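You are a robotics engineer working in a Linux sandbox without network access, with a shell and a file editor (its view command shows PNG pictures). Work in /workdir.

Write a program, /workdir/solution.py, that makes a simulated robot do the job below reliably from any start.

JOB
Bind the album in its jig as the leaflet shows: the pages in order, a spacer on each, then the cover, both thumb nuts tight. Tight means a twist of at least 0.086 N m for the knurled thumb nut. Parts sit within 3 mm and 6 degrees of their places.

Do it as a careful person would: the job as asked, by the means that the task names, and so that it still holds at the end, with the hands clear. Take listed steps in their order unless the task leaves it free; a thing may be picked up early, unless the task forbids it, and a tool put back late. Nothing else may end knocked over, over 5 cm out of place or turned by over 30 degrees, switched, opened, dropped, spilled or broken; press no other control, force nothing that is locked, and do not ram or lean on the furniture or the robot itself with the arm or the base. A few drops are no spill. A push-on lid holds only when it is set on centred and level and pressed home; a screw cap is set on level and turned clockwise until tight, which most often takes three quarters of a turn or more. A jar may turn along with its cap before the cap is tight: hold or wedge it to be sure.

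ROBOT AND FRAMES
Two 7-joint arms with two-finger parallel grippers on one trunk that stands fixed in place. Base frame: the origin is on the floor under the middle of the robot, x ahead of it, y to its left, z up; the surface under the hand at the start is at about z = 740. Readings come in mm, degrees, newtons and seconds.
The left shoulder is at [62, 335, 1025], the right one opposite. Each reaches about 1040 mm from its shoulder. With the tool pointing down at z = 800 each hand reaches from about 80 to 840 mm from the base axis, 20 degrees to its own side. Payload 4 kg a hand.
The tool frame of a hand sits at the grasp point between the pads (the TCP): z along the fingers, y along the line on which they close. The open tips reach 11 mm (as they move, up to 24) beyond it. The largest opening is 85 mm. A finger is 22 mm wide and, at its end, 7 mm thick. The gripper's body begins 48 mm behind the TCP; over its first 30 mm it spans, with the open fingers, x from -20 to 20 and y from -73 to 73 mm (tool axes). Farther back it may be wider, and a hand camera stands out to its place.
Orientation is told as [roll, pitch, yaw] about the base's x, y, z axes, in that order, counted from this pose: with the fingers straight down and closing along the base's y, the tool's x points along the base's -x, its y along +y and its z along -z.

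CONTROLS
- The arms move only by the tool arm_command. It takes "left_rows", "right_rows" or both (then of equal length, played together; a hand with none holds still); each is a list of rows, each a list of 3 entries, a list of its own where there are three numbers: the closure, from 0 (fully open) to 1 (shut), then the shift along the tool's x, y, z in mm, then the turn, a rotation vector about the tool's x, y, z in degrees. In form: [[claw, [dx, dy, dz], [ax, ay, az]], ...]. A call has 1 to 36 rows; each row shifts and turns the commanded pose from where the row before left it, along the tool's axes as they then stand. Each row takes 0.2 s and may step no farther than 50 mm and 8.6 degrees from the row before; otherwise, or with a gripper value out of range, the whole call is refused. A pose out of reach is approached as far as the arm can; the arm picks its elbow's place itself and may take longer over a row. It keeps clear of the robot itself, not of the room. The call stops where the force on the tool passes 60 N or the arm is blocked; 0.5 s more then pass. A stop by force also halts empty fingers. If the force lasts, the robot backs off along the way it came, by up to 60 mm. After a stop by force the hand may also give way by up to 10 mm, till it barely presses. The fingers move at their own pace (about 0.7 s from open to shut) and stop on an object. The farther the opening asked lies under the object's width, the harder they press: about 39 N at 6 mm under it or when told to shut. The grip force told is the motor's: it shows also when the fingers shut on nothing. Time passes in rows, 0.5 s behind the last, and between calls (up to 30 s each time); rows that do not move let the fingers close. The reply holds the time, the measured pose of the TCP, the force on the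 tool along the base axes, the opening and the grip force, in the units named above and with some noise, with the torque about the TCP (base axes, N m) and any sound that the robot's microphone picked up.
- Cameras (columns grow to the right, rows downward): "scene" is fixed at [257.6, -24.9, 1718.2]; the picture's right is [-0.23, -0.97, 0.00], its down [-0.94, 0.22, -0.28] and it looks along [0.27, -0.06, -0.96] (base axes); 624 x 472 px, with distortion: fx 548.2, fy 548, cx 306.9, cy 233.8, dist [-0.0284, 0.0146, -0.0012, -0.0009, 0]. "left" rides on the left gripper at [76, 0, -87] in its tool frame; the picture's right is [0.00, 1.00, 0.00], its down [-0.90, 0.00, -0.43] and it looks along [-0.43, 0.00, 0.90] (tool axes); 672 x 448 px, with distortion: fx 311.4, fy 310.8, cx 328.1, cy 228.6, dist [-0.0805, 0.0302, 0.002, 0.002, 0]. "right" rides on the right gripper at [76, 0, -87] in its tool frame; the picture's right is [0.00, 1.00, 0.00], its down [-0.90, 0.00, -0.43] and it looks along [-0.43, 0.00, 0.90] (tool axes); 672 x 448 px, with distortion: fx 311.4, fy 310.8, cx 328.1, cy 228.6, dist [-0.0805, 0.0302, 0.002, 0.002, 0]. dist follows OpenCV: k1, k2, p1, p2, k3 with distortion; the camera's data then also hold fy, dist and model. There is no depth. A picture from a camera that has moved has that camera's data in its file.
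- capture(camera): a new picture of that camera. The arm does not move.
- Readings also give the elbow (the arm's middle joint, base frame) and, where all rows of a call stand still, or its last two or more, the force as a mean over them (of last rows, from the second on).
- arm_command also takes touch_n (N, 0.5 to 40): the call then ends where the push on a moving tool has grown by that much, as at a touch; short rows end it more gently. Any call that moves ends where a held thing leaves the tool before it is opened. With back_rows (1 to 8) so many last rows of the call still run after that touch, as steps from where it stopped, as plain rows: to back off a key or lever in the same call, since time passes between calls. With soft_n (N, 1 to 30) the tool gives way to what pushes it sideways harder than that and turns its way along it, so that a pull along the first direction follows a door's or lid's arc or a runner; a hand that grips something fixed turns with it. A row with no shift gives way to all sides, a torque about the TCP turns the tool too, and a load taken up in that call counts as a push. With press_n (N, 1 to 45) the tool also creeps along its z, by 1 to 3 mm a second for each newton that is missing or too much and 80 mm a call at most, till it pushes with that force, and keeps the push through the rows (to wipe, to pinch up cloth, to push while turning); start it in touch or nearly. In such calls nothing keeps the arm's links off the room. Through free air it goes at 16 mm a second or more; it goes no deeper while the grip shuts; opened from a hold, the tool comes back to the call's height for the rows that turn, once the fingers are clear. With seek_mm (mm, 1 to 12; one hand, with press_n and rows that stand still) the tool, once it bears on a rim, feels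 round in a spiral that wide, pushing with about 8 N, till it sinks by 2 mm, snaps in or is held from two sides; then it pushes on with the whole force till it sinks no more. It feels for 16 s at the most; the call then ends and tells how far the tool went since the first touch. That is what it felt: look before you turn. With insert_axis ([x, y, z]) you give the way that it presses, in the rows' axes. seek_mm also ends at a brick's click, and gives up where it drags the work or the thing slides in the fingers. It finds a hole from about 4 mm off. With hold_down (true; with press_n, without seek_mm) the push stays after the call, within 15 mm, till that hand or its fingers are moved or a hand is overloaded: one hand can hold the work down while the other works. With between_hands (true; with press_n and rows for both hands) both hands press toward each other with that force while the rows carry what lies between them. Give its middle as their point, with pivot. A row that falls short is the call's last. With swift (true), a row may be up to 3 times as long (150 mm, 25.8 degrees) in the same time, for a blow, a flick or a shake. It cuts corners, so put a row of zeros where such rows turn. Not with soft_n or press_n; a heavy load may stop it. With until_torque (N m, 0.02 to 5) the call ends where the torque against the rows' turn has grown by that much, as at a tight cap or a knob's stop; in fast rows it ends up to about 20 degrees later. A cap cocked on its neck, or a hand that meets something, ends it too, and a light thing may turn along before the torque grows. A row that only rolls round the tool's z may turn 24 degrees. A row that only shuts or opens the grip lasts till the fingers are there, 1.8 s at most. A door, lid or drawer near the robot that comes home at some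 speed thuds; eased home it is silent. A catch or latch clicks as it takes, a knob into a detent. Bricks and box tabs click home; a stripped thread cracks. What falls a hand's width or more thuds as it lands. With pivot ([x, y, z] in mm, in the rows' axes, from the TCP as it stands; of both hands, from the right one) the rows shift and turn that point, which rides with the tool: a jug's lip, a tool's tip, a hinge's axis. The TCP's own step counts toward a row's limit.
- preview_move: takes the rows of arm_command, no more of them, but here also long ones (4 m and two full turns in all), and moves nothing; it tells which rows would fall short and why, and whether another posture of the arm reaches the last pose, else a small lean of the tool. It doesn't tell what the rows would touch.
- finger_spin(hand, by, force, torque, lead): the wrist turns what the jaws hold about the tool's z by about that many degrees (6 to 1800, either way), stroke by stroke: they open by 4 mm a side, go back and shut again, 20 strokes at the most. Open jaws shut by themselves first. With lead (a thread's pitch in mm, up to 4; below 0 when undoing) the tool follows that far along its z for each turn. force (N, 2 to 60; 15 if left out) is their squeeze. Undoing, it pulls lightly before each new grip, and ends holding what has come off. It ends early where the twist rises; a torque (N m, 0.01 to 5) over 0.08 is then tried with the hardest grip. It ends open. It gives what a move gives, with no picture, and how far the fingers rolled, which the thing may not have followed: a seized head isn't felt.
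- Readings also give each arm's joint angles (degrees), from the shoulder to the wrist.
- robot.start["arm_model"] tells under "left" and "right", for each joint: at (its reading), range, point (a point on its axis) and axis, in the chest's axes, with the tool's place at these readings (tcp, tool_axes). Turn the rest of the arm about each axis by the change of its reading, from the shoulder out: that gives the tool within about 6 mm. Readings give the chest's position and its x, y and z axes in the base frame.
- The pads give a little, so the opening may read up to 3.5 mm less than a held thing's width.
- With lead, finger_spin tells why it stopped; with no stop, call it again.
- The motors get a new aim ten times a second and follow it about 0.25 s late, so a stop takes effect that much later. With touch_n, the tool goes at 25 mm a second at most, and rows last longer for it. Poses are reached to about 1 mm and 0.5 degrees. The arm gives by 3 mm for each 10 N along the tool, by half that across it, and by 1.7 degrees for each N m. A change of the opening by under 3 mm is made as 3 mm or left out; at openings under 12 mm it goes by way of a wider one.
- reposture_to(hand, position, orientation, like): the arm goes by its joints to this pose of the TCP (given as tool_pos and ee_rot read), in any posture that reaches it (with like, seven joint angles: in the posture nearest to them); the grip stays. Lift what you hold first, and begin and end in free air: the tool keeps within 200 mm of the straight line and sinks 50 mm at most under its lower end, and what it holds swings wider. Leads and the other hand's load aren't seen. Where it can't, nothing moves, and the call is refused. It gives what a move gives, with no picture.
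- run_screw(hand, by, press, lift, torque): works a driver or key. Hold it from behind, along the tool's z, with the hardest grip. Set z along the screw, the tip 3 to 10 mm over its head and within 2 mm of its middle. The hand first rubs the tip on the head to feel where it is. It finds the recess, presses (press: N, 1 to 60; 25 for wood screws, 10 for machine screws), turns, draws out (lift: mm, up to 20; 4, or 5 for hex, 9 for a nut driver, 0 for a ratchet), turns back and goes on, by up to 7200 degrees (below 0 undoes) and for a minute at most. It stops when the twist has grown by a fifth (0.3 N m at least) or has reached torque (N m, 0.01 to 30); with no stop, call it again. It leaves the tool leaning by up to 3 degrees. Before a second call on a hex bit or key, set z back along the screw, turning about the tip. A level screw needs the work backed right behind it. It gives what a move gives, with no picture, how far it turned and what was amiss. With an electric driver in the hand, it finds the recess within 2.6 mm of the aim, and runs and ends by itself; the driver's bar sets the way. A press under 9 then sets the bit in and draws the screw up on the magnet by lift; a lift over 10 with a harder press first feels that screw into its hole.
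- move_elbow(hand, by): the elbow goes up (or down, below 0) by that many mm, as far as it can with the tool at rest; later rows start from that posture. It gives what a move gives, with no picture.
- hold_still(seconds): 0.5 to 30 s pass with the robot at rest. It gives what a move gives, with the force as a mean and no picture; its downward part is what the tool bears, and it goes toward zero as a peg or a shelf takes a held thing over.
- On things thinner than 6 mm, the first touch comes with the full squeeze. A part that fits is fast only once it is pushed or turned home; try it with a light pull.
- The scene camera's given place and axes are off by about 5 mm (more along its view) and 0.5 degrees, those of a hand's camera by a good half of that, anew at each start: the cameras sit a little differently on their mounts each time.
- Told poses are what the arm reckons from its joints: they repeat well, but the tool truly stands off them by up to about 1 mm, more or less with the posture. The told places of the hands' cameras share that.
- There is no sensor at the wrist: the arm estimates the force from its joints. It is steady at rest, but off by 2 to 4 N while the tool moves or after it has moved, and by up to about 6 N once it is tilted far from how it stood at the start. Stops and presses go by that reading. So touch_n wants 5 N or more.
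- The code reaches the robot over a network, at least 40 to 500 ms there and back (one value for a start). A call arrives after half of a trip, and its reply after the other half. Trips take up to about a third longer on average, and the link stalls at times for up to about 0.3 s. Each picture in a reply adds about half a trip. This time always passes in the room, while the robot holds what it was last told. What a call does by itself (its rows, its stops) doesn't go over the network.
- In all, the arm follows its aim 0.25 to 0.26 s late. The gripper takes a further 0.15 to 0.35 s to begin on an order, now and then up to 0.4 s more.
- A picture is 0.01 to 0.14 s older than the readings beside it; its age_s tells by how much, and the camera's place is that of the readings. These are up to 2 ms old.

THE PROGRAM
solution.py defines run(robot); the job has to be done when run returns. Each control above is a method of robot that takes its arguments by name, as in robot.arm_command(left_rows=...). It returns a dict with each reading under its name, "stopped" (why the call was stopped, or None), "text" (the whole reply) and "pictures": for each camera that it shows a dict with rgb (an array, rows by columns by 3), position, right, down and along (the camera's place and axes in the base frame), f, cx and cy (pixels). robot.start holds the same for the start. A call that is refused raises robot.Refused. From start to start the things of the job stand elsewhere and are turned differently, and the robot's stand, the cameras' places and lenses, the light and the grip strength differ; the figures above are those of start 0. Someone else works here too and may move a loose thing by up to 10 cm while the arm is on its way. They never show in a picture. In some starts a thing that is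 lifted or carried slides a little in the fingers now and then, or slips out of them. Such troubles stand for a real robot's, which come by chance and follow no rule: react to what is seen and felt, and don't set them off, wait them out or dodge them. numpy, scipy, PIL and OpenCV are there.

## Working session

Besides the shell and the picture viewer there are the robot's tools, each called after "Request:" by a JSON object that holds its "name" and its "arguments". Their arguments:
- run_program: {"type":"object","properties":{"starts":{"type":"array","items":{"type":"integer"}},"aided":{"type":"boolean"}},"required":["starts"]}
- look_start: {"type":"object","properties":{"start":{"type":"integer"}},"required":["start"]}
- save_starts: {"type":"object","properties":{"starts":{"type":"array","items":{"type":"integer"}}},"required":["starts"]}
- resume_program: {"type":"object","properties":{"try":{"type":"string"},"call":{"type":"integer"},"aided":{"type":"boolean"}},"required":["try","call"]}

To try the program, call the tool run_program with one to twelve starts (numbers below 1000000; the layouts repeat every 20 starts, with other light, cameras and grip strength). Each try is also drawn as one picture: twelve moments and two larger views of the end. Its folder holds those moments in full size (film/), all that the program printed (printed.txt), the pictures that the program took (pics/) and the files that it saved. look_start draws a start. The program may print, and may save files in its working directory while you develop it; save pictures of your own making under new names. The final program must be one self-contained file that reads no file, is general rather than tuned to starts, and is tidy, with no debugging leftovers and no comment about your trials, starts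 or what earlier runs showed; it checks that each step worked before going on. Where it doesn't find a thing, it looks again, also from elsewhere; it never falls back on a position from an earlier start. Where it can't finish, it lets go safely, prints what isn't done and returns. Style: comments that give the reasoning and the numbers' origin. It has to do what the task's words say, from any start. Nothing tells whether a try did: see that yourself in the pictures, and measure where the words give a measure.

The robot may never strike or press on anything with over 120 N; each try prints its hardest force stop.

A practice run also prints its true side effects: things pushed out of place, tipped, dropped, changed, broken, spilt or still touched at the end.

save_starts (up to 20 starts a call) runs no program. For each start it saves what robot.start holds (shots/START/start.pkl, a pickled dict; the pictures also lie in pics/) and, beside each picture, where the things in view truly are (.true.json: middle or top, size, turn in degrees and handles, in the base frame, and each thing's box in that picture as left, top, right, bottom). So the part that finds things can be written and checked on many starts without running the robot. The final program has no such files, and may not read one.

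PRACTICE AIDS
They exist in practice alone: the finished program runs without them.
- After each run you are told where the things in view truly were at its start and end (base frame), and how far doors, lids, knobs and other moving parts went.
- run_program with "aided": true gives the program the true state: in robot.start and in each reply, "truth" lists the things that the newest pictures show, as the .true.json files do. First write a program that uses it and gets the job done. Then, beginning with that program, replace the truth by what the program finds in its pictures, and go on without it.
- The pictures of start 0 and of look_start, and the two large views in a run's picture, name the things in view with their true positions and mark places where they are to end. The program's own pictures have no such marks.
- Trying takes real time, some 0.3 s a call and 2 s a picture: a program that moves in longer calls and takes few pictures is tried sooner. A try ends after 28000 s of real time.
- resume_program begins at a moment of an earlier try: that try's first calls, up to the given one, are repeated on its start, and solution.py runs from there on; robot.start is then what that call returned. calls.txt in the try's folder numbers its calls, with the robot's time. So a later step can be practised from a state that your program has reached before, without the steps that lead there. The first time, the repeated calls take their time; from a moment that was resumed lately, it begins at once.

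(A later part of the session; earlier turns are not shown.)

```bash
cd /workdir; cat > /tmp/l.py <<'E'
import json,pickle,numpy as np,sys
for s in map(int,sys.argv[1:]):
    T={}
    for c in ['scene','left','right']:
        for t in json.load(open(f'shots/{s}/pics/000_{c}.true.json'))['things']:
            T[(t['name'],tuple(t.get('centre',t.get('top',[0]))))]=t
    d=pickle.load(open(f'shots/{s}/start.pkl','rb'))
    print('---',s,d['left_tool_pos'],d['right_tool_pos'],d['pictures']['scene']['position'],d['pictures']['scene']['f'],d['pictures']['left']['f'],d['pictures']['right']['f'],d['pictures']['left']['rgb'].shape)
    for t in T.values():
        if t['name'] in('spacer strip','front cover','back cover') or 'page' in t['name']:
            if abs(t['centre'][2]-759.5)<1 or t['name']=='back cover': continue
        print('   ',{k:v for k,v in t.items() if k!='box'})
E
python3 /tmp/l.py $(seq 0 19)
```

```text
--- 0 [450.8, 91.3, 1091.0] [546.9, -376.0, 1018.7] [ 257.6  -24.9 1718.2] 548.2 311.4 311.4 (448, 672, 3)
    {'name': 'knurled thumb nut', 'centre': [380.0, 63.0, 754.0], 'size': [18.0, 18.0, 12.0], 'yaw': 29.0, 'tilt': 0, 'foot_top_z': [748.0, 760.0]}
    {'name': 'knurled thumb nut', 'centre': [434.0, -274.0, 754.0], 'size': [18.0, 18.0, 12.0], 'yaw': 7.0, 'tilt': 0, 'foot_top_z': [748.0, 760.0]}
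    {'name': 'album project board', 'centre': [480.0, -80.0, 750.0], 'size': [800.0, 330.0, 20.0], 'yaw': -90.0, 'tilt': 0, 'foot_top_z': [740.0, 760.0]}
--- 1 [449.9, 95.8, 1069.7] [463.9, -283.9, 1054.7] [ 201.  -145.4 1725.8] 538.6 311.4 311.4 (448, 672, 3)
    {'name': 'knurled thumb nut', 'centre': [351.0, -121.0, 754.0], 'size': [18.0, 18.0, 12.0], 'yaw': 127.0, 'tilt': 0, 'foot_top_z': [748.0, 760.0]}
    {'name': 'knurled thumb nut', 'centre': [384.0, -345.0, 754.0], 'size': [18.0, 18.0, 12.0], 'yaw': -26.0, 'tilt': 0, 'foot_top_z': [748.0, 760.0]}
    {'name': 'album project board', 'centre': [430.0, -80.0, 750.0], 'size': [800.0, 330.0, 20.0], 'yaw': -90.0, 'tilt': 0, 'foot_top_z': [740.0, 760.0]}
    {'name': 'album leaflet', 'centre': [732.0, -90.0, 873.0], 'size': [420.0, 193.0, 265.0], 'yaw': -94.0, 'tilt': 0, 'foot_top_z': [740.0, 1005.0]}
--- 2 [452.7, 81.2, 1026.7] [465.1, -382.2, 1027.5] [ 377.2 -139.6 1753.7] 612.8 311.4 311.4 (448, 672, 3)
    {'name': 'knurled thumb nut', 'centre': [461.0, -55.0, 754.0], 'size': [18.0, 18.0, 12.0], 'yaw': -172.0, 'tilt': 0, 'foot_top_z': [748.0, 760.0]}
    {'name': 'knurled thumb nut', 'centre': [688.0, -479.0, 754.0], 'size': [18.0, 18.0, 12.0], 'yaw': 35.0, 'tilt': 0, 'foot_top_z': [748.0, 760.0]}
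    {'name': 'album project board', 'centre': [580.0, -130.0, 750.0], 'size': [800.0, 330.0, 20.0], 'yaw': -90.0, 'tilt': 0, 'foot_top_z': [740.0, 760.0]}
--- 3 [543.3, 13.9, 1062.8] [439.8, -446.8, 1081.9] [ 203.  -151.4 1707.3] 562.6 311.4 311.4 (448, 672, 3)
    {'name': 'knurled thumb nut', 'centre': [435.0, -356.0, 754.0], 'size': [18.0, 18.0, 12.0], 'yaw': -171.0, 'tilt': 0, 'foot_top_z': [748.0, 760.0]}
    {'name': 'knurled thumb nut', 'centre': [400.0, -427.0, 754.0], 'size': [18.0, 18.0, 12.0], 'yaw': 98.0, 'tilt': 0, 'foot_top_z': [748.0, 760.0]}
    {'name': 'album project board', 'centre': [480.0, -130.0, 750.0], 'size': [800.0, 330.0, 20.0], 'yaw': -90.0, 'tilt': 0, 'foot_top_z': [740.0, 760.0]}
    {'name': 'album leaflet', 'centre': [834.0, -123.0, 873.0], 'size': [420.0, 193.0, 265.0], 'yaw': -77.0, 'tilt': 0, 'foot_top_z': [740.0, 1005.0]}
--- 4 [454.2, 69.5, 1038.5] [435.4, -325.6, 1093.6] [ 263.5 -118.4 1745.9] 612.8 311.4 311.4 (448, 672, 3)
    {'name': 'knurled thumb nut', 'centre': [358.0, -245.0, 754.0], 'size': [18.0, 18.0, 12.0], 'yaw': -23.0, 'tilt': 0, 'foot_top_z': [748.0, 760.0]}
    {'name': 'knurled thumb nut', 'centre': [335.0, -360.0, 754.0], 'size': [18.0, 18.0, 12.0], 'yaw': -172.0, 'tilt': 0, 'foot_top_z': [748.0, 760.0]}
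    {'name': 'album project board', 'centre': [480.0, -130.0, 750.0], 'size': [800.0, 330.0, 20.0], 'yaw': -90.0, 'tilt': 0, 'foot_top_z': [740.0, 760.0]}
--- 5 [533.7, 105.6, 1003.8] [407.5, -359.9, 1085.3] [ 464.5 -171.6 1744.6] 612.8 311.4 311.4 (448, 672, 3)
    {'name': 'knurled thumb nut', 'centre': [530.0, -264.0, 754.0], 'size': [18.0, 18.0, 12.0], 'yaw': 6.0, 'tilt': 0, 'foot_top_z': [748.0, 760.0]}
    {'name': 'knurled thumb nut', 'centre': [552.0, -69.0, 754.0], 'size': [18.0, 18.0, 12.0], 'yaw': 53.0, 'tilt': 0, 'foot_top_z': [748.0, 760.0]}
    {'name': 'album project board', 'centre': [630.0, -180.0, 750.0], 'size': [800.0, 330.0, 20.0], 'yaw': -90.0, 'tilt': 0, 'foot_top_z': [740.0, 760.0]}
--- 6 [450.2, 93.8, 1034.2] [413.6, -200.8, 1099.2] [ 369.  -195.8 1710.3] 612.8 311.4 311.4 (448, 672, 3)
    {'name': 'knurled thumb nut', 'centre': [583.0, 78.0, 754.0], 'size': [18.0, 18.0, 12.0], 'yaw': -156.0, 'tilt': 0, 'foot_top_z': [748.0, 760.0]}
    {'name': 'knurled thumb nut', 'centre': [501.0, -237.0, 754.0], 'size': [18.0, 18.0, 12.0], 'yaw': -41.0, 'tilt': 0, 'foot_top_z': [748.0, 760.0]}
    {'name': 'album project board', 'centre': [630.0, -80.0, 750.0], 'size': [800.0, 330.0, 20.0], 'yaw': -90.0, 'tilt': 0, 'foot_top_z': [740.0, 760.0]}
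--- 7 [453.9, 72.9, 1059.2] [478.7, -359.6, 1003.3] [ 251.3  -12.4 1725.4] 506.1 311.4 311.4 (448, 672, 3)
    {'name': 'knurled thumb nut', 'centre': [396.0, -187.0, 754.0], 'size': [18.0, 18.0, 12.0], 'yaw': 61.0, 'tilt': 0, 'foot_top_z': [748.0, 760.0]}
    {'name': 'knurled thumb nut', 'centre': [330.0, -267.0, 754.0], 'size': [18.0, 18.0, 12.0], 'yaw': -122.0, 'tilt': 0, 'foot_top_z': [748.0, 760.0]}
    {'name': 'album project board', 'centre': [480.0, -130.0, 750.0], 'size': [800.0, 330.0, 20.0], 'yaw': -90.0, 'tilt': 0, 'foot_top_z': [740.0, 760.0]}
    {'name': 'album leaflet', 'centre': [818.0, -237.0, 873.0], 'size': [420.0, 193.0, 265.0], 'yaw': -90.0, 'tilt': 0, 'foot_top_z': [740.0, 1005.0]}
--- 8 [450.0, 94.4, 1029.9] [527.9, -338.9, 1003.9] [ 420.9  -83.6 1728.8] 606.7 311.4 311.4 (448, 672, 3)
    {'name': 'knurled thumb nut', 'centre': [546.0, -144.0, 754.0], 'size': [18.0, 18.0, 12.0], 'yaw': -8.0, 'tilt': 0, 'foot_top_z': [748.0, 760.0]}
    {'name': 'knurled thumb nut', 'centre': [517.0, -42.0, 754.0], 'size': [18.0, 18.0, 12.0], 'yaw': -128.0, 'tilt': 0, 'foot_top_z': [748.0, 760.0]}
    {'name': 'album project board', 'centre': [630.0, -80.0, 750.0], 'size': [800.0, 330.0, 20.0], 'yaw': -90.0, 'tilt': 0, 'foot_top_z': [740.0, 760.0]}
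--- 9 [574.0, 70.6, 1035.8] [429.7, -333.7, 1079.6] [ 194.4  -77.8 1706.5] 605.5 311.4 311.4 (448, 672, 3)
    {'name': 'knurled thumb nut', 'centre': [407.0, -436.0, 754.0], 'size': [18.0, 18.0, 12.0], 'yaw': -164.0, 'tilt': 0, 'foot_top_z': [748.0, 760.0]}
    {'name': 'knurled thumb nut', 'centre': [306.0, -225.0, 749.0], 'size': [18.0, 18.0, 12.0], 'yaw': -86.0, 'tilt': 90, 'foot_top_z': [737.0, 760.0]}
    {'name': 'album leaflet', 'centre': [789.0, -112.0, 873.0], 'size': [420.0, 193.0, 265.0], 'yaw': -84.0, 'tilt': 0, 'foot_top_z': [740.0, 1005.0]}
    {'name': 'album project board', 'centre': [480.0, -130.0, 750.0], 'size': [800.0, 330.0, 20.0], 'yaw': -90.0, 'tilt': 0, 'foot_top_z': [740.0, 760.0]}
--- 10 [446.5, 108.9, 1063.8] [465.1, -281.0, 1060.7] [ 196.6 -196.5 1697. ] 531.1 311.4 311.4 (448, 672, 3)
    {'name': 'knurled thumb nut', 'centre': [344.0, -96.0, 754.0], 'size': [18.0, 18.0, 12.0], 'yaw': -141.0, 'tilt': 0, 'foot_top_z': [748.0, 760.0]}
    {'name': 'knurled thumb nut', 'centre': [414.0, -8.0, 754.0], 'size': [18.0, 18.0, 12.0], 'yaw': 83.0, 'tilt': 0, 'foot_top_z': [748.0, 760.0]}
    {'name': 'album project board', 'centre': [480.0, -80.0, 750.0], 'size': [800.0, 330.0, 20.0], 'yaw': -90.0, 'tilt': 0, 'foot_top_z': [740.0, 760.0]}
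--- 11 [374.1, -33.7, 1045.1] [426.8, -509.5, 1072.8] [ 354.7   84.2 1714.4] 453.7 311.4 311.4 (448, 672, 3)
    {'name': 'knurled thumb nut', 'centre': [373.0, -47.0, 754.0], 'size': [18.0, 18.0, 12.0], 'yaw': 152.0, 'tilt': 0, 'foot_top_z': [748.0, 760.0]}
    {'name': 'knurled thumb nut', 'centre': [324.0, -408.0, 754.0], 'size': [18.0, 18.0, 12.0], 'yaw': -24.0, 'tilt': 0, 'foot_top_z': [748.0, 760.0]}
    {'name': 'album project board', 'centre': [480.0, -180.0, 750.0], 'size': [800.0, 330.0, 20.0], 'yaw': -90.0, 'tilt': 0, 'foot_top_z': [740.0, 760.0]}
--- 12 [472.5, 562.8, 1027.7] [489.1, -366.8, 1076.9] [ 330.4   18.1 1862.6] 581.2 311.4 311.4 (448, 672, 3)
    {'name': 'knurled thumb nut', 'centre': [563.0, -66.0, 754.0], 'size': [18.0, 18.0, 12.0], 'yaw': -5.0, 'tilt': 0, 'foot_top_z': [748.0, 760.0]}
    {'name': 'knurled thumb nut', 'centre': [539.0, -373.0, 754.0], 'size': [18.0, 18.0, 12.0], 'yaw': -161.0, 'tilt': 0, 'foot_top_z': [748.0, 760.0]}
    {'name': 'album project board', 'centre': [630.0, -130.0, 750.0], 'size': [800.0, 330.0, 20.0], 'yaw': -90.0, 'tilt': 0, 'foot_top_z': [740.0, 760.0]}
    {'name': 'fern-stamped pink t-shirt', 'centre': [691.0, 820.0, 742.0], 'corners': [[459.0, 987.0, 742.0], [459.0, 654.0, 742.0], [806.0, 568.0, 743.0], [806.0, 1073.0, 743.0]], 'top_z': 748.0, 'own_corners': [[459.0, 987.0, 742.0], [459.0, 654.0, 742.0], [806.0, 568.0, 743.0], [806.0, 1073.0, 743.0]], 'lies_open': 1.0, 'neck': [894.0, 820.0, 742.0]}
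--- 13 [542.7, 27.9, 1083.3] [488.0, -416.7, 1014.2] [ 270.3 -213.8 1717.1] 591.9 311.4 311.4 (448, 672, 3)
    {'name': 'knurled thumb nut', 'centre': [534.0, -277.0, 754.0], 'size': [18.0, 18.0, 12.0], 'yaw': 87.0, 'tilt': 0, 'foot_top_z': [748.0, 760.0]}
    {'name': 'knurled thumb nut', 'centre': [605.0, -496.0, 754.0], 'size': [18.0, 18.0, 12.0], 'yaw': 4.0, 'tilt': 0, 'foot_top_z': [748.0, 760.0]}
    {'name': 'album project board', 'centre': [580.0, -130.0, 750.0], 'size': [800.0, 330.0, 20.0], 'yaw': -90.0, 'tilt': 0, 'foot_top_z': [740.0, 760.0]}
    {'name': 'album leaflet', 'centre': [901.0, -32.0, 873.0], 'size': [420.0, 193.0, 265.0], 'yaw': -101.0, 'tilt': 0, 'foot_top_z': [740.0, 1005.0]}
--- 14 [519.9, 158.7, 1019.0] [495.3, -224.1, 990.9] [ 126.4  112.8 2049.7] 612.8 311.4 311.4 (448, 672, 3)
    {'name': 'knurled thumb nut', 'centre': [632.0, -415.0, 754.0], 'size': [18.0, 18.0, 12.0], 'yaw': -65.0, 'tilt': 0, 'foot_top_z': [748.0, 760.0]}
    {'name': 'knurled thumb nut', 'centre': [457.0, -63.0, 754.0], 'size': [18.0, 18.0, 12.0], 'yaw': -157.0, 'tilt': 0, 'foot_top_z': [748.0, 760.0]}
    {'name': 'album project board', 'centre': [530.0, -80.0, 750.0], 'size': [800.0, 330.0, 20.0], 'yaw': -90.0, 'tilt': 0, 'foot_top_z': [740.0, 760.0]}
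    {'name': 'album leaflet', 'centre': [845.0, -172.0, 873.0], 'size': [420.0, 193.0, 265.0], 'yaw': -89.0, 'tilt': 0, 'foot_top_z': [740.0, 1005.0]}
--- 15 [543.3, 4.7, 1066.7] [526.8, -556.0, 1024.5] [ 202.7  113.3 2060.8] 612.8 311.4 311.4 (448, 672, 3)
    {'name': 'knurled thumb nut', 'centre': [389.0, -21.0, 754.0], 'size': [18.0, 18.0, 12.0], 'yaw': 78.0, 'tilt': 0, 'foot_top_z': [748.0, 760.0]}
    {'name': 'knurled thumb nut', 'centre': [417.0, -479.0, 754.0], 'size': [18.0, 18.0, 12.0], 'yaw': -145.0, 'tilt': 0, 'foot_top_z': [748.0, 760.0]}
    {'name': 'album leaflet', 'centre': [809.0, -99.0, 873.0], 'size': [420.0, 193.0, 265.0], 'yaw': -103.0, 'tilt': 0, 'foot_top_z': [740.0, 1005.0]}
    {'name': 'album project board', 'centre': [480.0, -180.0, 750.0], 'size': [800.0, 330.0, 20.0], 'yaw': -90.0, 'tilt': 0, 'foot_top_z': [740.0, 760.0]}
--- 16 [517.6, 164.6, 1006.5] [456.0, -295.8, 1065.9] [ 378.4  -48.8 1722. ] 588.7 311.4 311.4 (448, 672, 3)
    {'name': 'knurled thumb nut', 'centre': [553.0, -116.0, 754.0], 'size': [18.0, 18.0, 12.0], 'yaw': 44.0, 'tilt': 0, 'foot_top_z': [748.0, 760.0]}
    {'name': 'knurled thumb nut', 'centre': [495.0, -150.0, 754.0], 'size': [18.0, 18.0, 12.0], 'yaw': -22.0, 'tilt': 0, 'foot_top_z': [748.0, 760.0]}
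    {'name': 'album project board', 'centre': [630.0, -80.0, 750.0], 'size': [800.0, 330.0, 20.0], 'yaw': -90.0, 'tilt': 0, 'foot_top_z': [740.0, 760.0]}
--- 17 [451.2, 89.2, 1049.7] [405.2, -217.4, 1085.3] [ 317.9  263.3 2019.3] 612.8 311.4 311.4 (448, 672, 3)
    {'name': 'knurled thumb nut', 'centre': [513.0, 72.0, 754.0], 'size': [18.0, 18.0, 12.0], 'yaw': -140.0, 'tilt': 0, 'foot_top_z': [748.0, 760.0]}
    {'name': 'knurled thumb nut', 'centre': [497.0, -147.0, 754.0], 'size': [18.0, 18.0, 12.0], 'yaw': 164.0, 'tilt': 0, 'foot_top_z': [748.0, 760.0]}
    {'name': 'album project board', 'centre': [630.0, -80.0, 750.0], 'size': [800.0, 330.0, 20.0], 'yaw': -90.0, 'tilt': 0, 'foot_top_z': [740.0, 760.0]}
--- 18 [438.0, 140.3, 1053.7] [418.3, -191.5, 1094.2] [ 358.3 -619.3 1512.5] 483.8 311.4 311.4 (448, 672, 3)
    {'name': 'knurled thumb nut', 'centre': [381.0, -229.0, 754.0], 'size': [18.0, 18.0, 12.0], 'yaw': -5.0, 'tilt': 0, 'foot_top_z': [748.0, 760.0]}
    {'name': 'knurled thumb nut', 'centre': [484.0, 11.0, 754.0], 'size': [18.0, 18.0, 12.0], 'yaw': -10.0, 'tilt': 0, 'foot_top_z': [748.0, 760.0]}
    {'name': 'album project board', 'centre': [530.0, -80.0, 750.0], 'size': [800.0, 330.0, 20.0], 'yaw': -90.0, 'tilt': 0, 'foot_top_z': [740.0, 760.0]}
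--- 19 [442.6, 125.1, 1048.5] [505.0, -371.7, 1008.4] [ -42.1 -684.2 1102.6] 612.8 311.4 311.4 (448, 672, 3)
    {'name': 'knurled thumb nut', 'centre': [650.0, -420.0, 754.0], 'size': [18.0, 18.0, 12.0], 'yaw': -145.0, 'tilt': 0, 'foot_top_z': [748.0, 760.0]}
    {'name': 'knurled thumb nut', 'centre': [582.0, -435.0, 754.0], 'size': [18.0, 18.0, 12.0], 'yaw': -108.0, 'tilt': 0, 'foot_top_z': [748.0, 760.0]}
    {'name': 'album project board', 'centre': [530.0, -80.0, 750.0], 'size': [800.0, 330.0, 20.0], 'yaw': -90.0, 'tilt': 0, 'foot_top_z': [740.0, 760.0]}
    {'name': 'album leaflet', 'centre': [852.0, -166.0, 873.0], 'size': [420.0, 193.0, 265.0], 'yaw': -94.0, 'tilt': 0, 'foot_top_z': [740.0, 1005.0]}
```

Request:
{"name": "look_start", "arguments": {"start": 9}}

```text
t: 0.0
left_tool_pos: [574.0, 70.6, 1035.8]
left_ee_rot: [0.0, 0.0, 0.2]
left_ft_force: [0.0, 0.0, 0.0]
left_moment: [0.0, 0.0, 0.0]
left_width: 85.3
left_grip_force: 0.0
left_joint angles: [15.5, 41.0, -27.1, 52.4, 17.4, 89.9, 143.2]
left_elbow: [325.0, 263.0, 1343.9]
right_tool_pos: [429.7, -333.7, 1079.6]
right_ee_rot: [0.0, -0.1, -0.1]
right_ft_force: [0.0, 0.0, 0.0]
right_moment: [0.0, 0.0, 0.0]
right_width: 85.3
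right_grip_force: 0.1
right_joint angles: [120.6, -39.0, 77.5, 93.1, 38.2, 95.3, 137.6]
right_elbow: [201.9, -547.9, 1355.9]
chest position: [0.1, 0.0, 1024.8]
chest axes: [[1.0, 0.0004, 0.0], [-0.0004, 1.0, 0.0], [0.0, 0.0, 1.0]]
pictures: runs/002_start9/pics/000_scene.png, runs/002_start9/pics/000_right.png, runs/002_start9/pics/000_left.png
```

View /workdir/runs/002_start9/pics/000_scene.png

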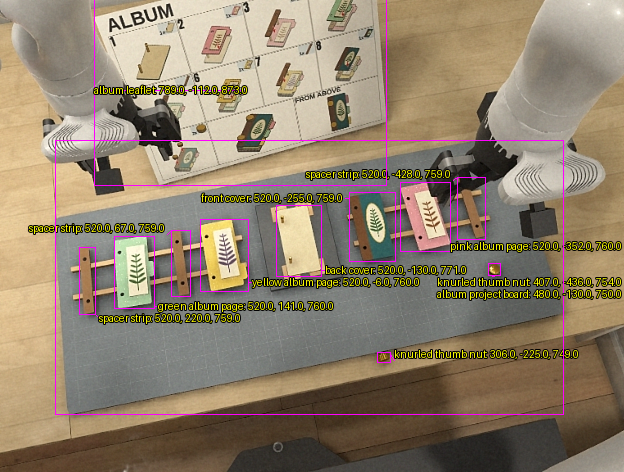

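```bash
cd /workdir; python3 -c "
import cv2,numpy as np
ims=[cv2.resize(cv2.imread(f'shots/{i}/pics/000_scene.png'),(936,708),interpolation=cv2.INTER_CUBIC) for i in (18,19)]
cv2.imwrite('/tmp/a.png',np.hstack(ims))
ims=[cv2.imread(f'shots/{i}/pics/000_{c}.png') for i in (9,13,15,19) for c in ('left','right')]
cv2.imwrite('/tmp/b.png',np.vstack([np.hstack(ims[0:2]),np.hstack(ims[2:4]),np.hstack(ims[4:6]),np.hstack(ims[6:8])]))
"
```

```text
(no output)
```

View /tmp/a.png

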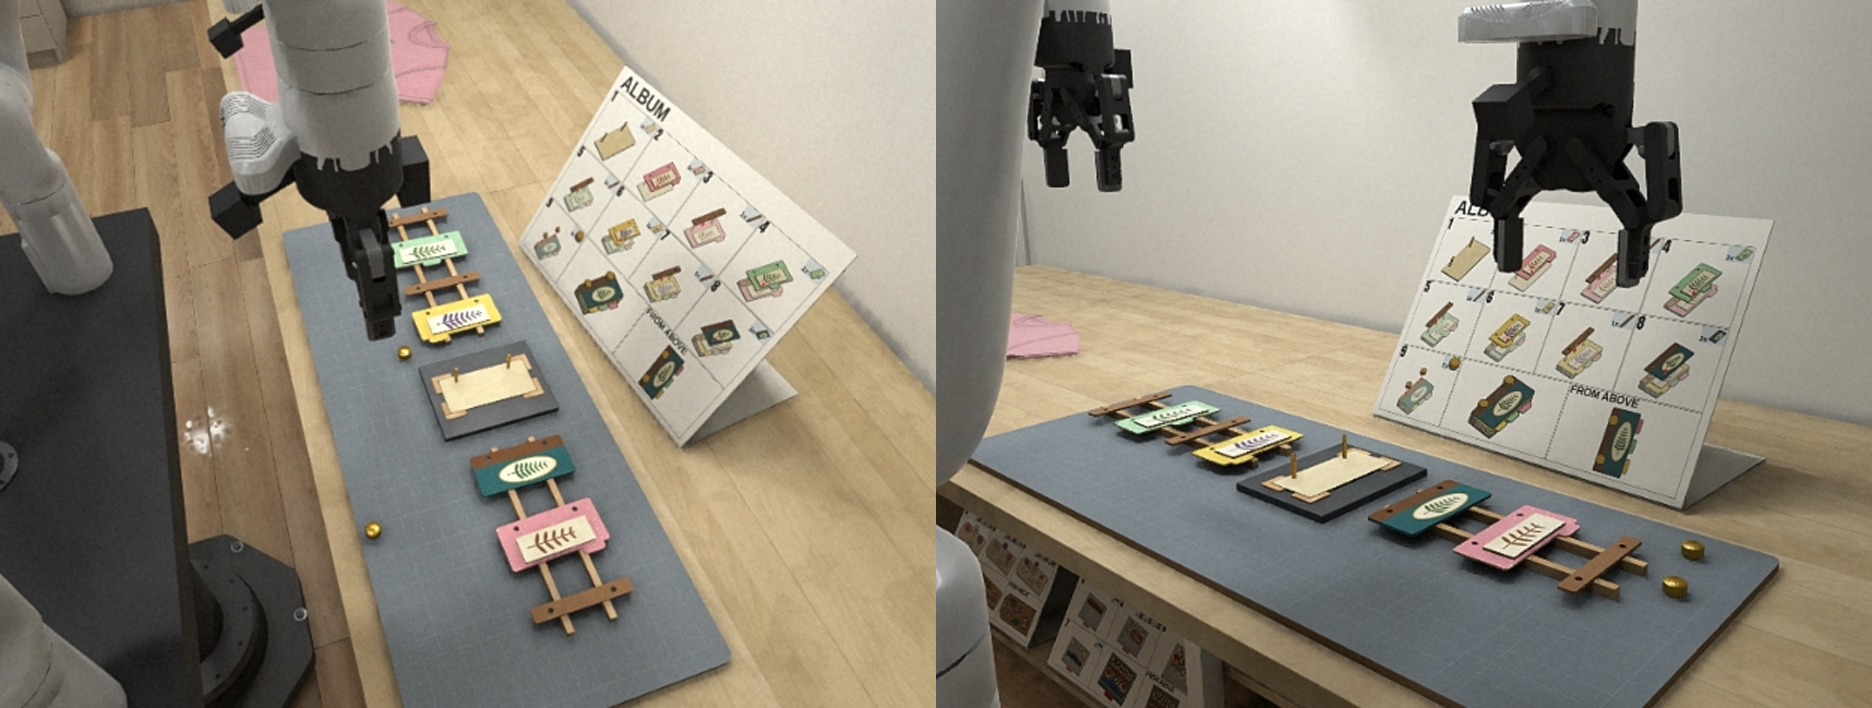

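View /tmp/b.png

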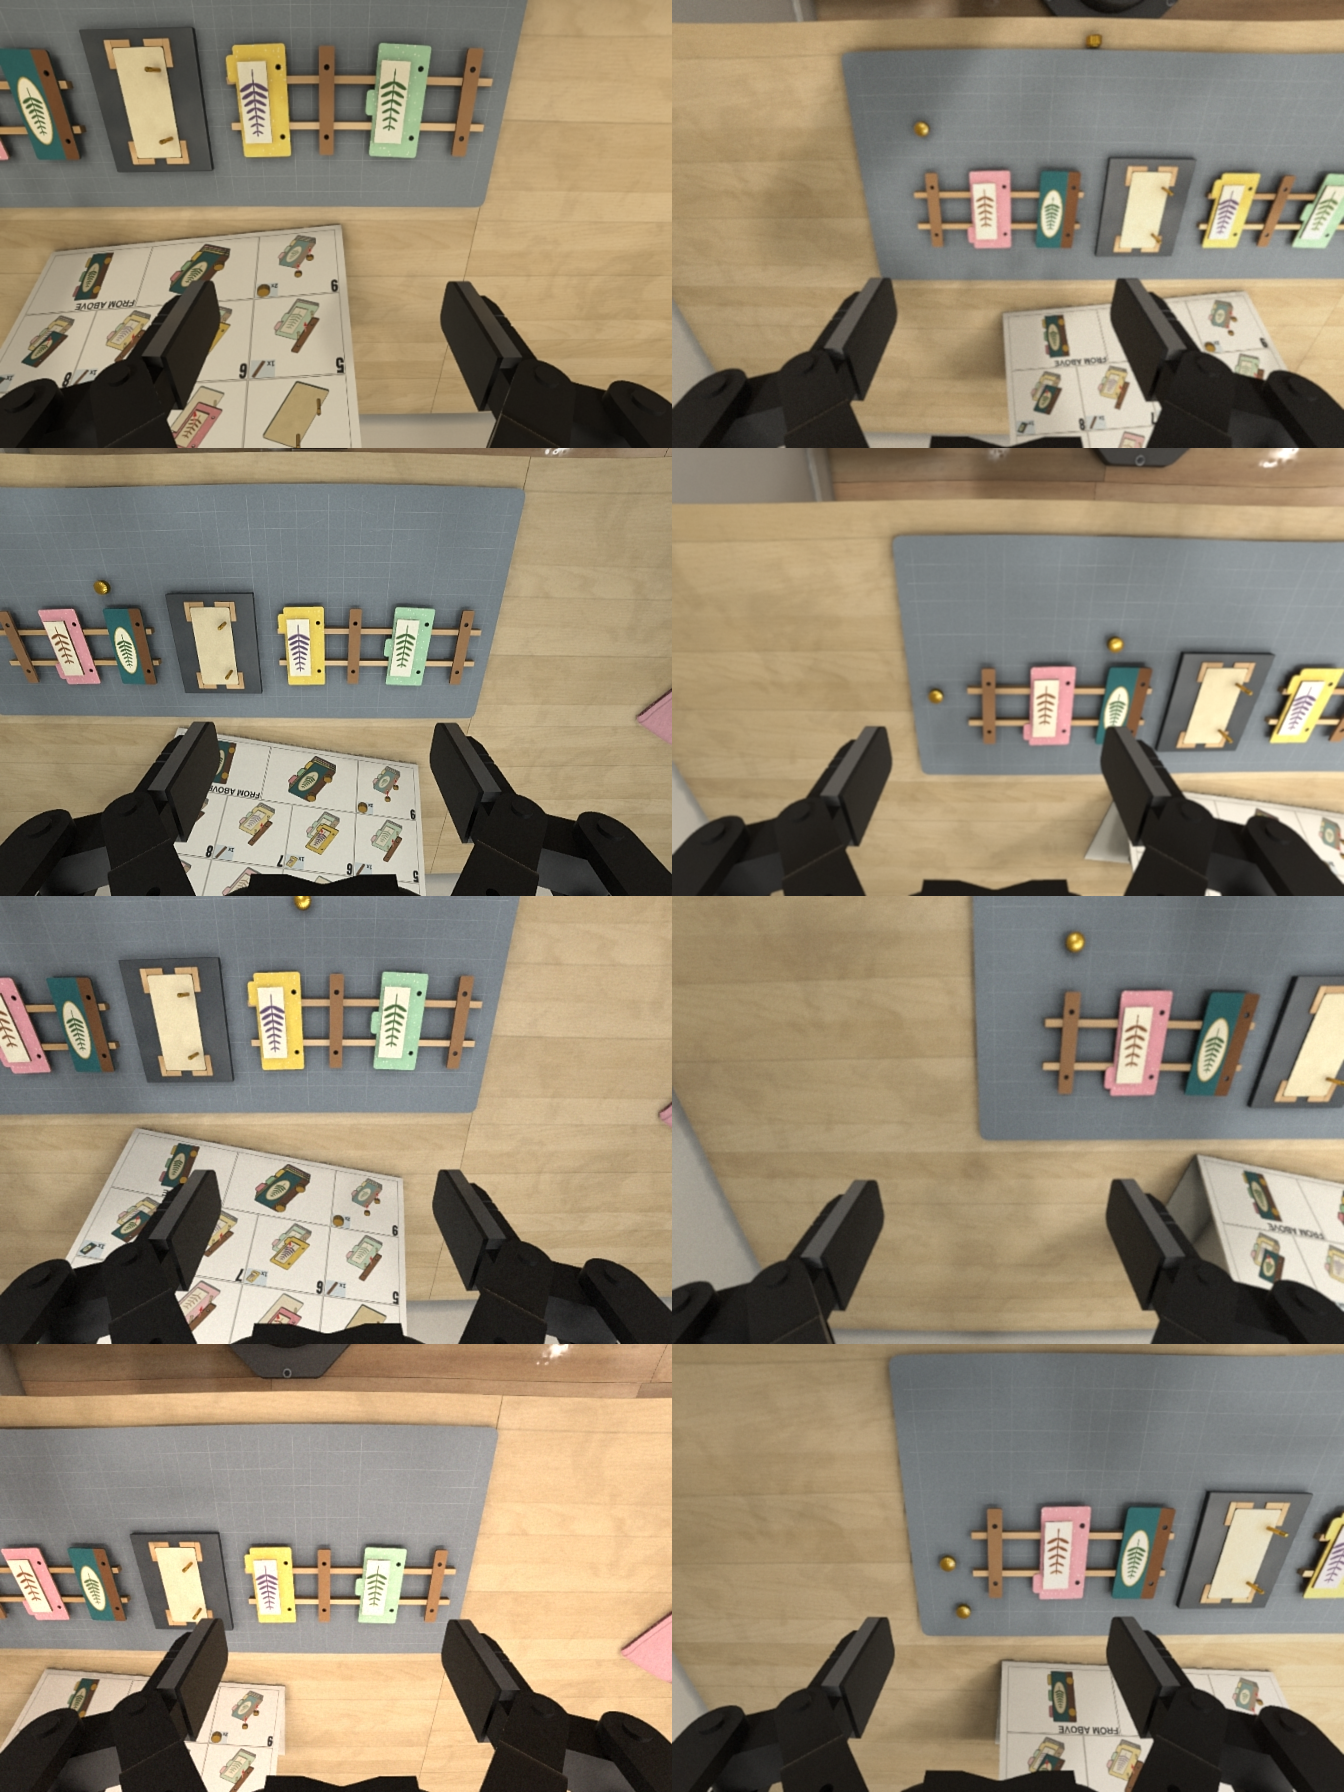

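```bash
mkdir -p /workdir/dev; cd /workdir; cat > dev/base.py <<'E'
import numpy as np, cv2, pickle, time
from scipy.spatial.transform import Rotation as Rot
R0=np.diag([-1.,1,-1])
def rpy(r,p,y): return Rot.from_euler('xyz',[r,p,y],degrees=True).as_matrix()@R0
class B:
    def __init__(s,robot):
        s.r=robot; s.last=robot.start; s.claw={'left':0.,'right':0.}; s.log=[]
    def pose(s,h): return np.array(s.last[h+'_tool_pos'],float), rpy(*s.last[h+'_ee_rot'])
    def rows(s,h,p,R,step=40,claw=None,n=None):
        p0,Ra=s.pose(h)
        if claw is not None: s.claw[h]=claw
        rv=Rot.from_matrix(Ra.T@R).as_rotvec()
        n=n or int(max(1,np.ceil(np.linalg.norm(p-p0)/step),np.ceil(np.degrees(np.linalg.norm(rv))/8)))
        out=[];Rc=Ra
        for i in range(n):
            out.append([s.claw[h],(Rc.T@(p-p0)/n).tolist(),np.degrees(rv/n).tolist()])
            Rc=Rc@Rot.from_rotvec(rv/n).as_matrix()
        return out
    def go(s,h,p,R=None,step=40,claw=None,n=None,still=0,**k):
        p=np.array(p,float); R=s.pose(h)[1] if R is None else R
        rows=s.rows(h,p,R,step,claw,n)+[[s.claw[h],[0,0,0],[0,0,0]]]*still
        for i in range(0,len(rows),36):
            s.last=s.r.arm_command(**{h+'_rows':rows[i:i+36]},**k)
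        s.say(h,'go %s'%np.round(p,1))
        return s.last
    def say(s,h,t):
        L=s.last
        print(t,'t',L['t'],L[h+'_tool_pos'],L[h+'_ee_rot'],'F',L[h+'_ft_force'],'M',L[h+'_moment'],'w',L[h+'_width'],L[h+'_grip_force'],'stop',L['stopped'],'pics',list(L.get('pictures',{})))
    def cap(s,c,tag=''):
        r=s.r.capture(camera=c); s.log.append((tag,c,r)); 
        return r
    def save(s): pickle.dump(s.log,open('log.pkl','wb'))
E
cat > dev/e1.py <<'E'
def run(robot):
    b=B(robot)
    r=b.go('left',[400,400,1050]); print(r['text'])
    h='right'
    b.go(h,[520,-80,950],rpy(0,0,0)); r=b.cap(h,'jig950'); print(r['text'], list(r.keys()))
    b.go(h,[600,-80,980],rpy(0,-25,0)); b.cap(h,'leaflet')
    b.go(h,[520,-80,900],rpy(0,0,0))
    b.go(h,[520,-70,820],rpy(0,0,0)); b.cap(h,'jig820')
    b.go(h,[560,-70,820],rpy(0,0,0)); b.cap(h,'jig820')
    b.go(h,[520,-70,830],rpy(0,0,90)); b.cap(h,'jig830y90')
    b.go(h,[520,-70,830],rpy(0,0,-90)); b.cap(h,'jig830y-90')
    for y in (-378,-302,-205,44,117,191,270):
        b.go(h,[530,y,810],rpy(0,0,0)); b.cap(h,'part%d'%y)
    b.go(h,[380,63,830]); b.go(h,[380,63,780]); b.cap(h,'nut')
    b.go(h,[410,63,780]); b.cap(h,'nut')
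    b.go(h,[380,63,785],rpy(0,-30,0)); b.cap(h,'nut')
    b.go(h,[380,63,900],rpy(0,0,0))
    b.save()
E
cat dev/base.py dev/e1.py > solution.py
```

```text
(no output)
```

Request:
{"name": "run_program", "arguments": {"starts": [0], "aided": true}}

```text
start 0: the program ran to its end; ended at 45 s after 36 calls; force stops 0; side effects: none; picture: runs/003_start0/film.png
truly, at the start (base frame, mm): pink album page middle [520.0, -302.0, 760.0], turned -88.0 degrees; spacer strip middle [520.0, 117.0, 759.0], turned -90.0 degrees; green album page middle [520.0, 191.0, 760.0], turned -92.0 degrees; spacer strip middle [520.0, 270.0, 759.0], turned -90.0 degrees; yellow album page middle [520.0, 44.0, 760.0], turned -89.0 degrees; spacer strip middle [520.0, -378.0, 759.0], turned -90.0 degrees; front cover middle [520.0, -205.0, 759.0], turned -91.0 degrees; knurled thumb nut middle [380.0, 63.0, 754.0], turned 29.0 degrees; knurled thumb nut middle [434.0, -274.0, 754.0], turned 7.0 degrees; back cover middle [520.0, -80.0, 771.0], turned -90.0 degrees; album project board middle [480.0, -80.0, 750.0], turned -90.0 degrees
truly, at the end (base frame, mm): pink album page middle [520.0, -302.0, 760.0], turned -88.0 degrees; spacer strip middle [520.0, 117.0, 759.0], turned -90.0 degrees; green album page middle [520.0, 191.0, 760.0], turned -92.0 degrees; spacer strip middle [520.0, 270.0, 759.0], turned -90.0 degrees; yellow album page middle [520.0, 44.0, 760.0], turned -89.0 degrees; spacer strip middle [520.0, -378.0, 759.0], turned -90.0 degrees; front cover middle [520.0, -205.0, 759.0], turned -91.0 degrees; knurled thumb nut middle [380.0, 63.0, 754.0], turned 29.0 degrees; knurled thumb nut middle [434.0, -274.0, 754.0], turned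 7.0 degrees; album project board middle [480.0, -80.0, 750.0], turned -90.0 degrees; back cover middle [520.0, -80.0, 771.0], turned -90.0 degrees
 'taken', 'truth', 'pictures']
go [600. -80. 980.] t 7.1 [600.2, -81.8, 980.1] [0.5, -24.6, -0.5] F [-0.9, -0.7, 0.8] M [-0.05, -0.41, 0.26] w 85.3 0.0 stop None pics []
go [520. -80. 900.] t 8.7 [521.1, -80.0, 899.7] [-0.2, -0.3, 0.1] F [0.0, 0.0, 2.8] M [-0.11, -0.07, 0.14] w 85.3 0.0 stop None pics []
go [520. -70. 820.] t 9.9 [519.7, -69.8, 819.0] [-0.2, -0.1, 0.1] F [-0.5, 0.1, 2.9] M [-0.14, -0.23, 0.22] w 85.3 0.0 stop None pics []
go [560. -70. 820.] t 11.2 [559.6, -70.1, 819.9] [0.0, 0.0, 0.1] F [-1.0, 1.0, 1.9] M [-0.13, -0.24, 0.17] w 85.3 0.1 stop None pics []
go [520. -70. 830.] t 14.4 [520.5, -69.1, 830.4] [0.2, -0.3, 90.1] F [-0.8, 0.5, 0.7] M [-0.03, -0.23, 0.09] w 85.3 0.0 stop None pics []
go [520. -70. 830.] t 19.9 [519.9, -69.4, 829.5] [0.2, -0.2, -90.1] F [-1.2, 0.7, 2.8] M [0.08, -0.22, 0.16] w 85.3 0.2 stop None pics []
go [ 530. -378.  810.] t 23.1 [529.6, -377.9, 809.3] [0.1, 0.3, 0.0] F [-1.6, 1.5, 1.8] M [-0.16, -0.25, 0.19] w 85.3 0.1 stop None pics []
go [ 530. -302.  810.] t 25.0 [529.6, -302.4, 810.8] [0.2, -0.2, 0.0] F [-0.5, -0.8, 2.5] M [-0.01, -0.08, 0.3] w 85.3 0.1 stop None pics []
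go [ 530. -205.  810.] t 26.7 [530.1, -204.6, 809.3] [-0.2, -0.1, -0.1] F [-1.5, -0.8, 1.8] M [0.1, -0.31, 0.1] w 85.3 0.1 stop None pics []
go [530.  44. 810.] t 29.7 [530.6, 44.2, 810.2] [-0.1, -0.1, -0.1] F [0.0, -1.1, 1.2] M [0.04, -0.05, 0.14] w 85.3 0.0 stop None pics []
go [530. 117. 810.] t 30.9 [530.4, 116.6, 810.0] [0.0, 0.1, -0.1] F [-0.4, 0.4, 2.0] M [-0.01, -0.12, 0.29] w 85.3 0.1 stop None pics []
go [530. 191. 810.] t 32.4 [529.4, 191.4, 810.2] [0.1, 0.1, 0.0] F [-1.2, -0.1, 1.0] M [-0.09, -0.3, 0.49] w 85.3 0.1 stop None pics []
go [530. 270. 810.] t 34.2 [528.7, 229.2, 810.4] [0.2, 0.0, 0.0] F [0.1, -0.7, 2.9] M [0.14, -0.09, 0.2] w 85.3 0.1 stop None pics []
go [380.  63. 830.] t 37.8 [380.6, 63.8, 829.6] [0.2, 0.0, 0.1] F [-0.3, 2.3, 1.7] M [-0.26, -0.1, 0.25] w 85.3 0.0 stop None pics []
go [380.  63. 780.] t 39.0 [379.4, 63.1, 780.0] [0.2, 0.0, 0.1] F [-0.8, -1.1, 3.2] M [0.21, -0.19, 0.01] w 85.3 0.0 stop None pics []
go [410.  63. 780.] t 40.9 [410.4, 62.0, 781.0] [0.2, -0.1, 0.1] F [-0.7, 0.9, 2.2] M [-0.19, -0.28, 0.01] w 85.3 0.0 stop None pics []
go [380.  63. 785.] t 42.6 [380.4, 63.3, 784.6] [0.3, -29.7, -0.1] F [-0.2, 1.1, 0.3] M [0.01, -0.09, -0.11] w 85.3 0.0 stop None pics []
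go [380.  63. 900.] t 44.4 [379.4, 63.2, 900.0] [0.1, -0.3, 0.1] F [-0.6, -0.6, 1.1] M [0.16, -0.26, 0.19] w 85.3 0.1 stop None pics []
```

```bash
cd /workdir; ls runs/003_start0 runs/003_start0/pics; head -c 3500 runs/003_start0/printed.txt; cat runs/003_start0/calls.txt | head -8; cat > dev/mont.py <<'E'
import cv2,numpy as np,sys
def mont(ims,out,cols=2,scale=1.):
    ims=[cv2.imread(i) if isinstance(i,str) else i for i in ims]
    h=max(i.shape[0] for i in ims);w=max(i.shape[1] for i in ims)
    ims=[cv2.copyMakeBorder(i,0,h-i.shape[0],0,w-i.shape[1],0) for i in ims]
    while len(ims)%cols: ims.append(ims[0]*0)
    m=np.vstack([np.hstack(ims[i:i+cols]) for i in range(0,len(ims),cols)])
    cv2.imwrite(out,cv2.resize(m,None,fx=scale,fy=scale,interpolation=cv2.INTER_CUBIC if scale>1 else cv2.INTER_AREA))
if __name__=='__main__': mont(sys.argv[4:],sys.argv[1],int(sys.argv[2]),float(sys.argv[3]))
E
P=$(ls runs/003_start0/pics/*right.png); python3 dev/mont.py /tmp/a.png 2 1.2 $(echo $P | cut -d' ' -f1-6);  python3 dev/mont.py /tmp/b.png 3 1 $(echo $P | cut -d' ' -f7-)
```

```text
runs/003_start0:
calls.txt
film
film.png
log.pkl
pics
printed.txt
solution.py

runs/003_start0/pics:
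000_left.json
000_left.png
000_right.json
000_right.png
000_scene.json
000_scene.png
004_right.json
004_right.png
006_right.json
006_right.png
009_right.json
009_right.png
012_right.json
012_right.png
014_right.json
014_right.png
017_right.json
017_right.png
019_right.json
019_right.png
022_right.json
022_right.png
024_right.json
024_right.png
026_right.json
026_right.png
029_right.json
029_right.png
031_right.json
031_right.png
033_right.json
033_right.png
037_right.json
037_right.png
039_right.json
039_right.png
041_right.json
041_right.png
go [ 400.  400. 1050.] t 3.2 [400.0, 400.4, 1050.6] [0.0, 0.0, 0.1] F [-0.4, 0.3, -0.4] M [0.04, -0.07, -0.03] w 85.3 0.0 stop None pics []
t: 3.2
left_tool_pos: [400.0, 400.4, 1050.6]
left_ee_rot: [0.0, 0.0, 0.1]
left_ft_force: [-0.4, 0.3, -0.4]
left_moment: [0.04, -0.07, -0.03]
left_width: 85.3
left_grip_force: 0.0
left_joint angles: [-65.8, 15.5, -67.6, 97.9, 14.7, 76.5, 175.4]
left_elbow: [94.9, 431.1, 1432.0]
right_tool_pos: [547.0, -376.0, 1018.6]
right_ee_rot: [0.0, 0.0, 0.1]
right_ft_force: [-0.9, 0.3, 1.6]
right_moment: [0.06, -0.03, 0.03]
right_width: 85.3
right_grip_force: 0.0
right_joint angles: [24.9, 31.6, 52.0, 79.3, -24.7, 80.9, -153.3]
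right_elbow: [267.0, -241.9, 1381.0]
left joints allow a turn about the tool's z of: [50.0, -360.0]
chest position: [-0.2, -0.1, 1024.8]
chest axes: [[1.0, 0.0001, 0.0], [-0.0001, 1.0, 0.0], [0.0, 0.0, 1.0]]
go [520. -80. 950.] t 5.5 [519.8, -79.7, 949.9] [-0.3, -0.1, 0.0] F [-1.0, 0.0, 1.5] M [0.17, -0.28, 0.11] w 85.3 0.1 stop None pics []
taken ['stopped', 'text', 'taken', 'truth', 'pictures']
go [600. -80. 980.] t 7.1 [600.2, -81.8, 980.1] [0.5, -24.6, -0.5] F [-0.9, -0.7, 0.8] M [-0.05, -0.41, 0.26] w 85.3 0.0 stop None pics []
go [520. -80. 900.] t 8.7 [521.1, -80.0, 899.7] [-0.2, -0.3, 0.1] F [0.0, 0.0, 2.8] M [-0.11, -0.07, 0.14] w 85.3 0.0 stop None pics []
go [520. -70. 820.] t 9.9 [519.7, -69.8, 819.0] [-0.2, -0.1, 0.1] F [-0.5, 0.1, 2.9] M [-0.14, -0.23, 0.22] w 85.3 0.0 stop None pics []
go [560. -70. 820.] t 11.2 [559.6, -70.1, 819.9] [0.0, 0.0, 0.1] F [-1.0, 1.0, 1.9] M [-0.13, -0.24, 0.17] w 85.3 0.1 stop None pics []
go [520. -70. 830.] t 14.4 [520.5, -69.1, 830.4] [0.2, -0.3, 90.1] F [-0.8, 0.5, 0.7] M [-0.03, -0.23, 0.09] w 85.3 0.0 stop None pics []
go [520. -70. 830.] t 19.9 [519.9, -69.4, 829.5] [0.2, -0.2, -90.1] F [-1.2, 0.7, 2.8] M [0.08, -0.22, 0.16] w 85.3 0.2 stop None pics []
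go [ 530. -378.  810.] t 23.1 [529.6, -377.9, 809.3] [0.1, 0.3, 0.0] F [-1.6, 1.5, 1.8] M [-0.16, -0.25, 0.19] w 85.3 0.1 stop None pics []
go [ 530. -302.  810.] t 25.0 [529.6, -302.4, 810.8] [0.2, -0.2, 0.0] F [-0.5, -0.8, 2.5] M [-0.01, -0.08, 0.3] w 85.3 0.1 stop None pics []
go [ 530. -205.  810.] t 26.7 [530.1, -204.6, 809.3] [-0.2, -0.1, -0.1] F [-1.5, -0.8, 1.8] M [0.1, -0.31, 0.1] w 85.3 0.1 stop None pics []
go [530.  44. 810.] t 29.7 [530.6, 44.2, 810.2] [-0.1, -0.1, -0.1] F [0.0, -1.1, 1.2] M [0.04, -0.05, 0.14] w 85.3 0.0 stop None pics []
go [530. 117. 810.] t 30.9 [530.4, 116.6, 810.0] [0.0, 0.1, -0.1] F [-0.4, 0.4, 2.0] M [-0.01, -0.12, 0.29] w 85.3 0.1 stop None pics []
go [530. 191. 810.] t 32.4 [529.4, 191.4, 810.2] [0.1, 0.1, 0.0] F [-1.2, -0.1, 1.0] M [-0.09, -0.3, 0.49] w 85.3 0.1 stop None pics []
go [530. 270. 810.] t 34.2 [528.7, 229.2, 810.4] [0.2, 0.0, 0.0] F [0.1, -0.7, 2.9] M [0.14, -0.09, 0.2] w 85.3 0.1 stop None pics []
go [380.  63. 830.] t 37.8 [380.6, 63.8, 829.6] [0.2, 0.0, 0.1] F [-0.3, 2.3, 1.7] M [-0.26, -0.1, 0.25] w 85.3 0.0 stop None pics []
go [380.  63. 780.] t 39.0 [379.4, 63.1, 780.0] [0.2, 0.0, 0.1] F [-0.8, -1.1, 3.2] M [0.21, -0.19, 0.01] w 85.3 0.0 stop None pics []
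go [410.  63. 780.] t 40.9 [410.4, 62.0, 781.0] [0.2, -0.1, 0.1] F [-0.7, 0.9, 2.2] M [-0.19, -0.28, 0.01] w 85.3 0.0 stop None pics []
go [380.  63. 785.] t 42.6 [380.4, 63.3, 784.6] [0.3, -29.7, -0.1] F [-0.2, 1.1, 0.3] M [0.01, -0.09, -0.11] w 85.3 0.0 stop None pics []
go [380.  63. 900.] t 44.4 [379.4, 63.2, 900.0] [0.1, -0.3, 0.1] F [-0.6, -0.6, 1.1] M [0.16, -0.26, 0.19]1 3.2 s arm_command
2 5.5 s arm_command
3 5.6 s capture
4 7.1 s arm_command
5 7.2 s capture
6 8.7 s arm_command
7 9.9 s arm_command
8 10.1 s capture
```

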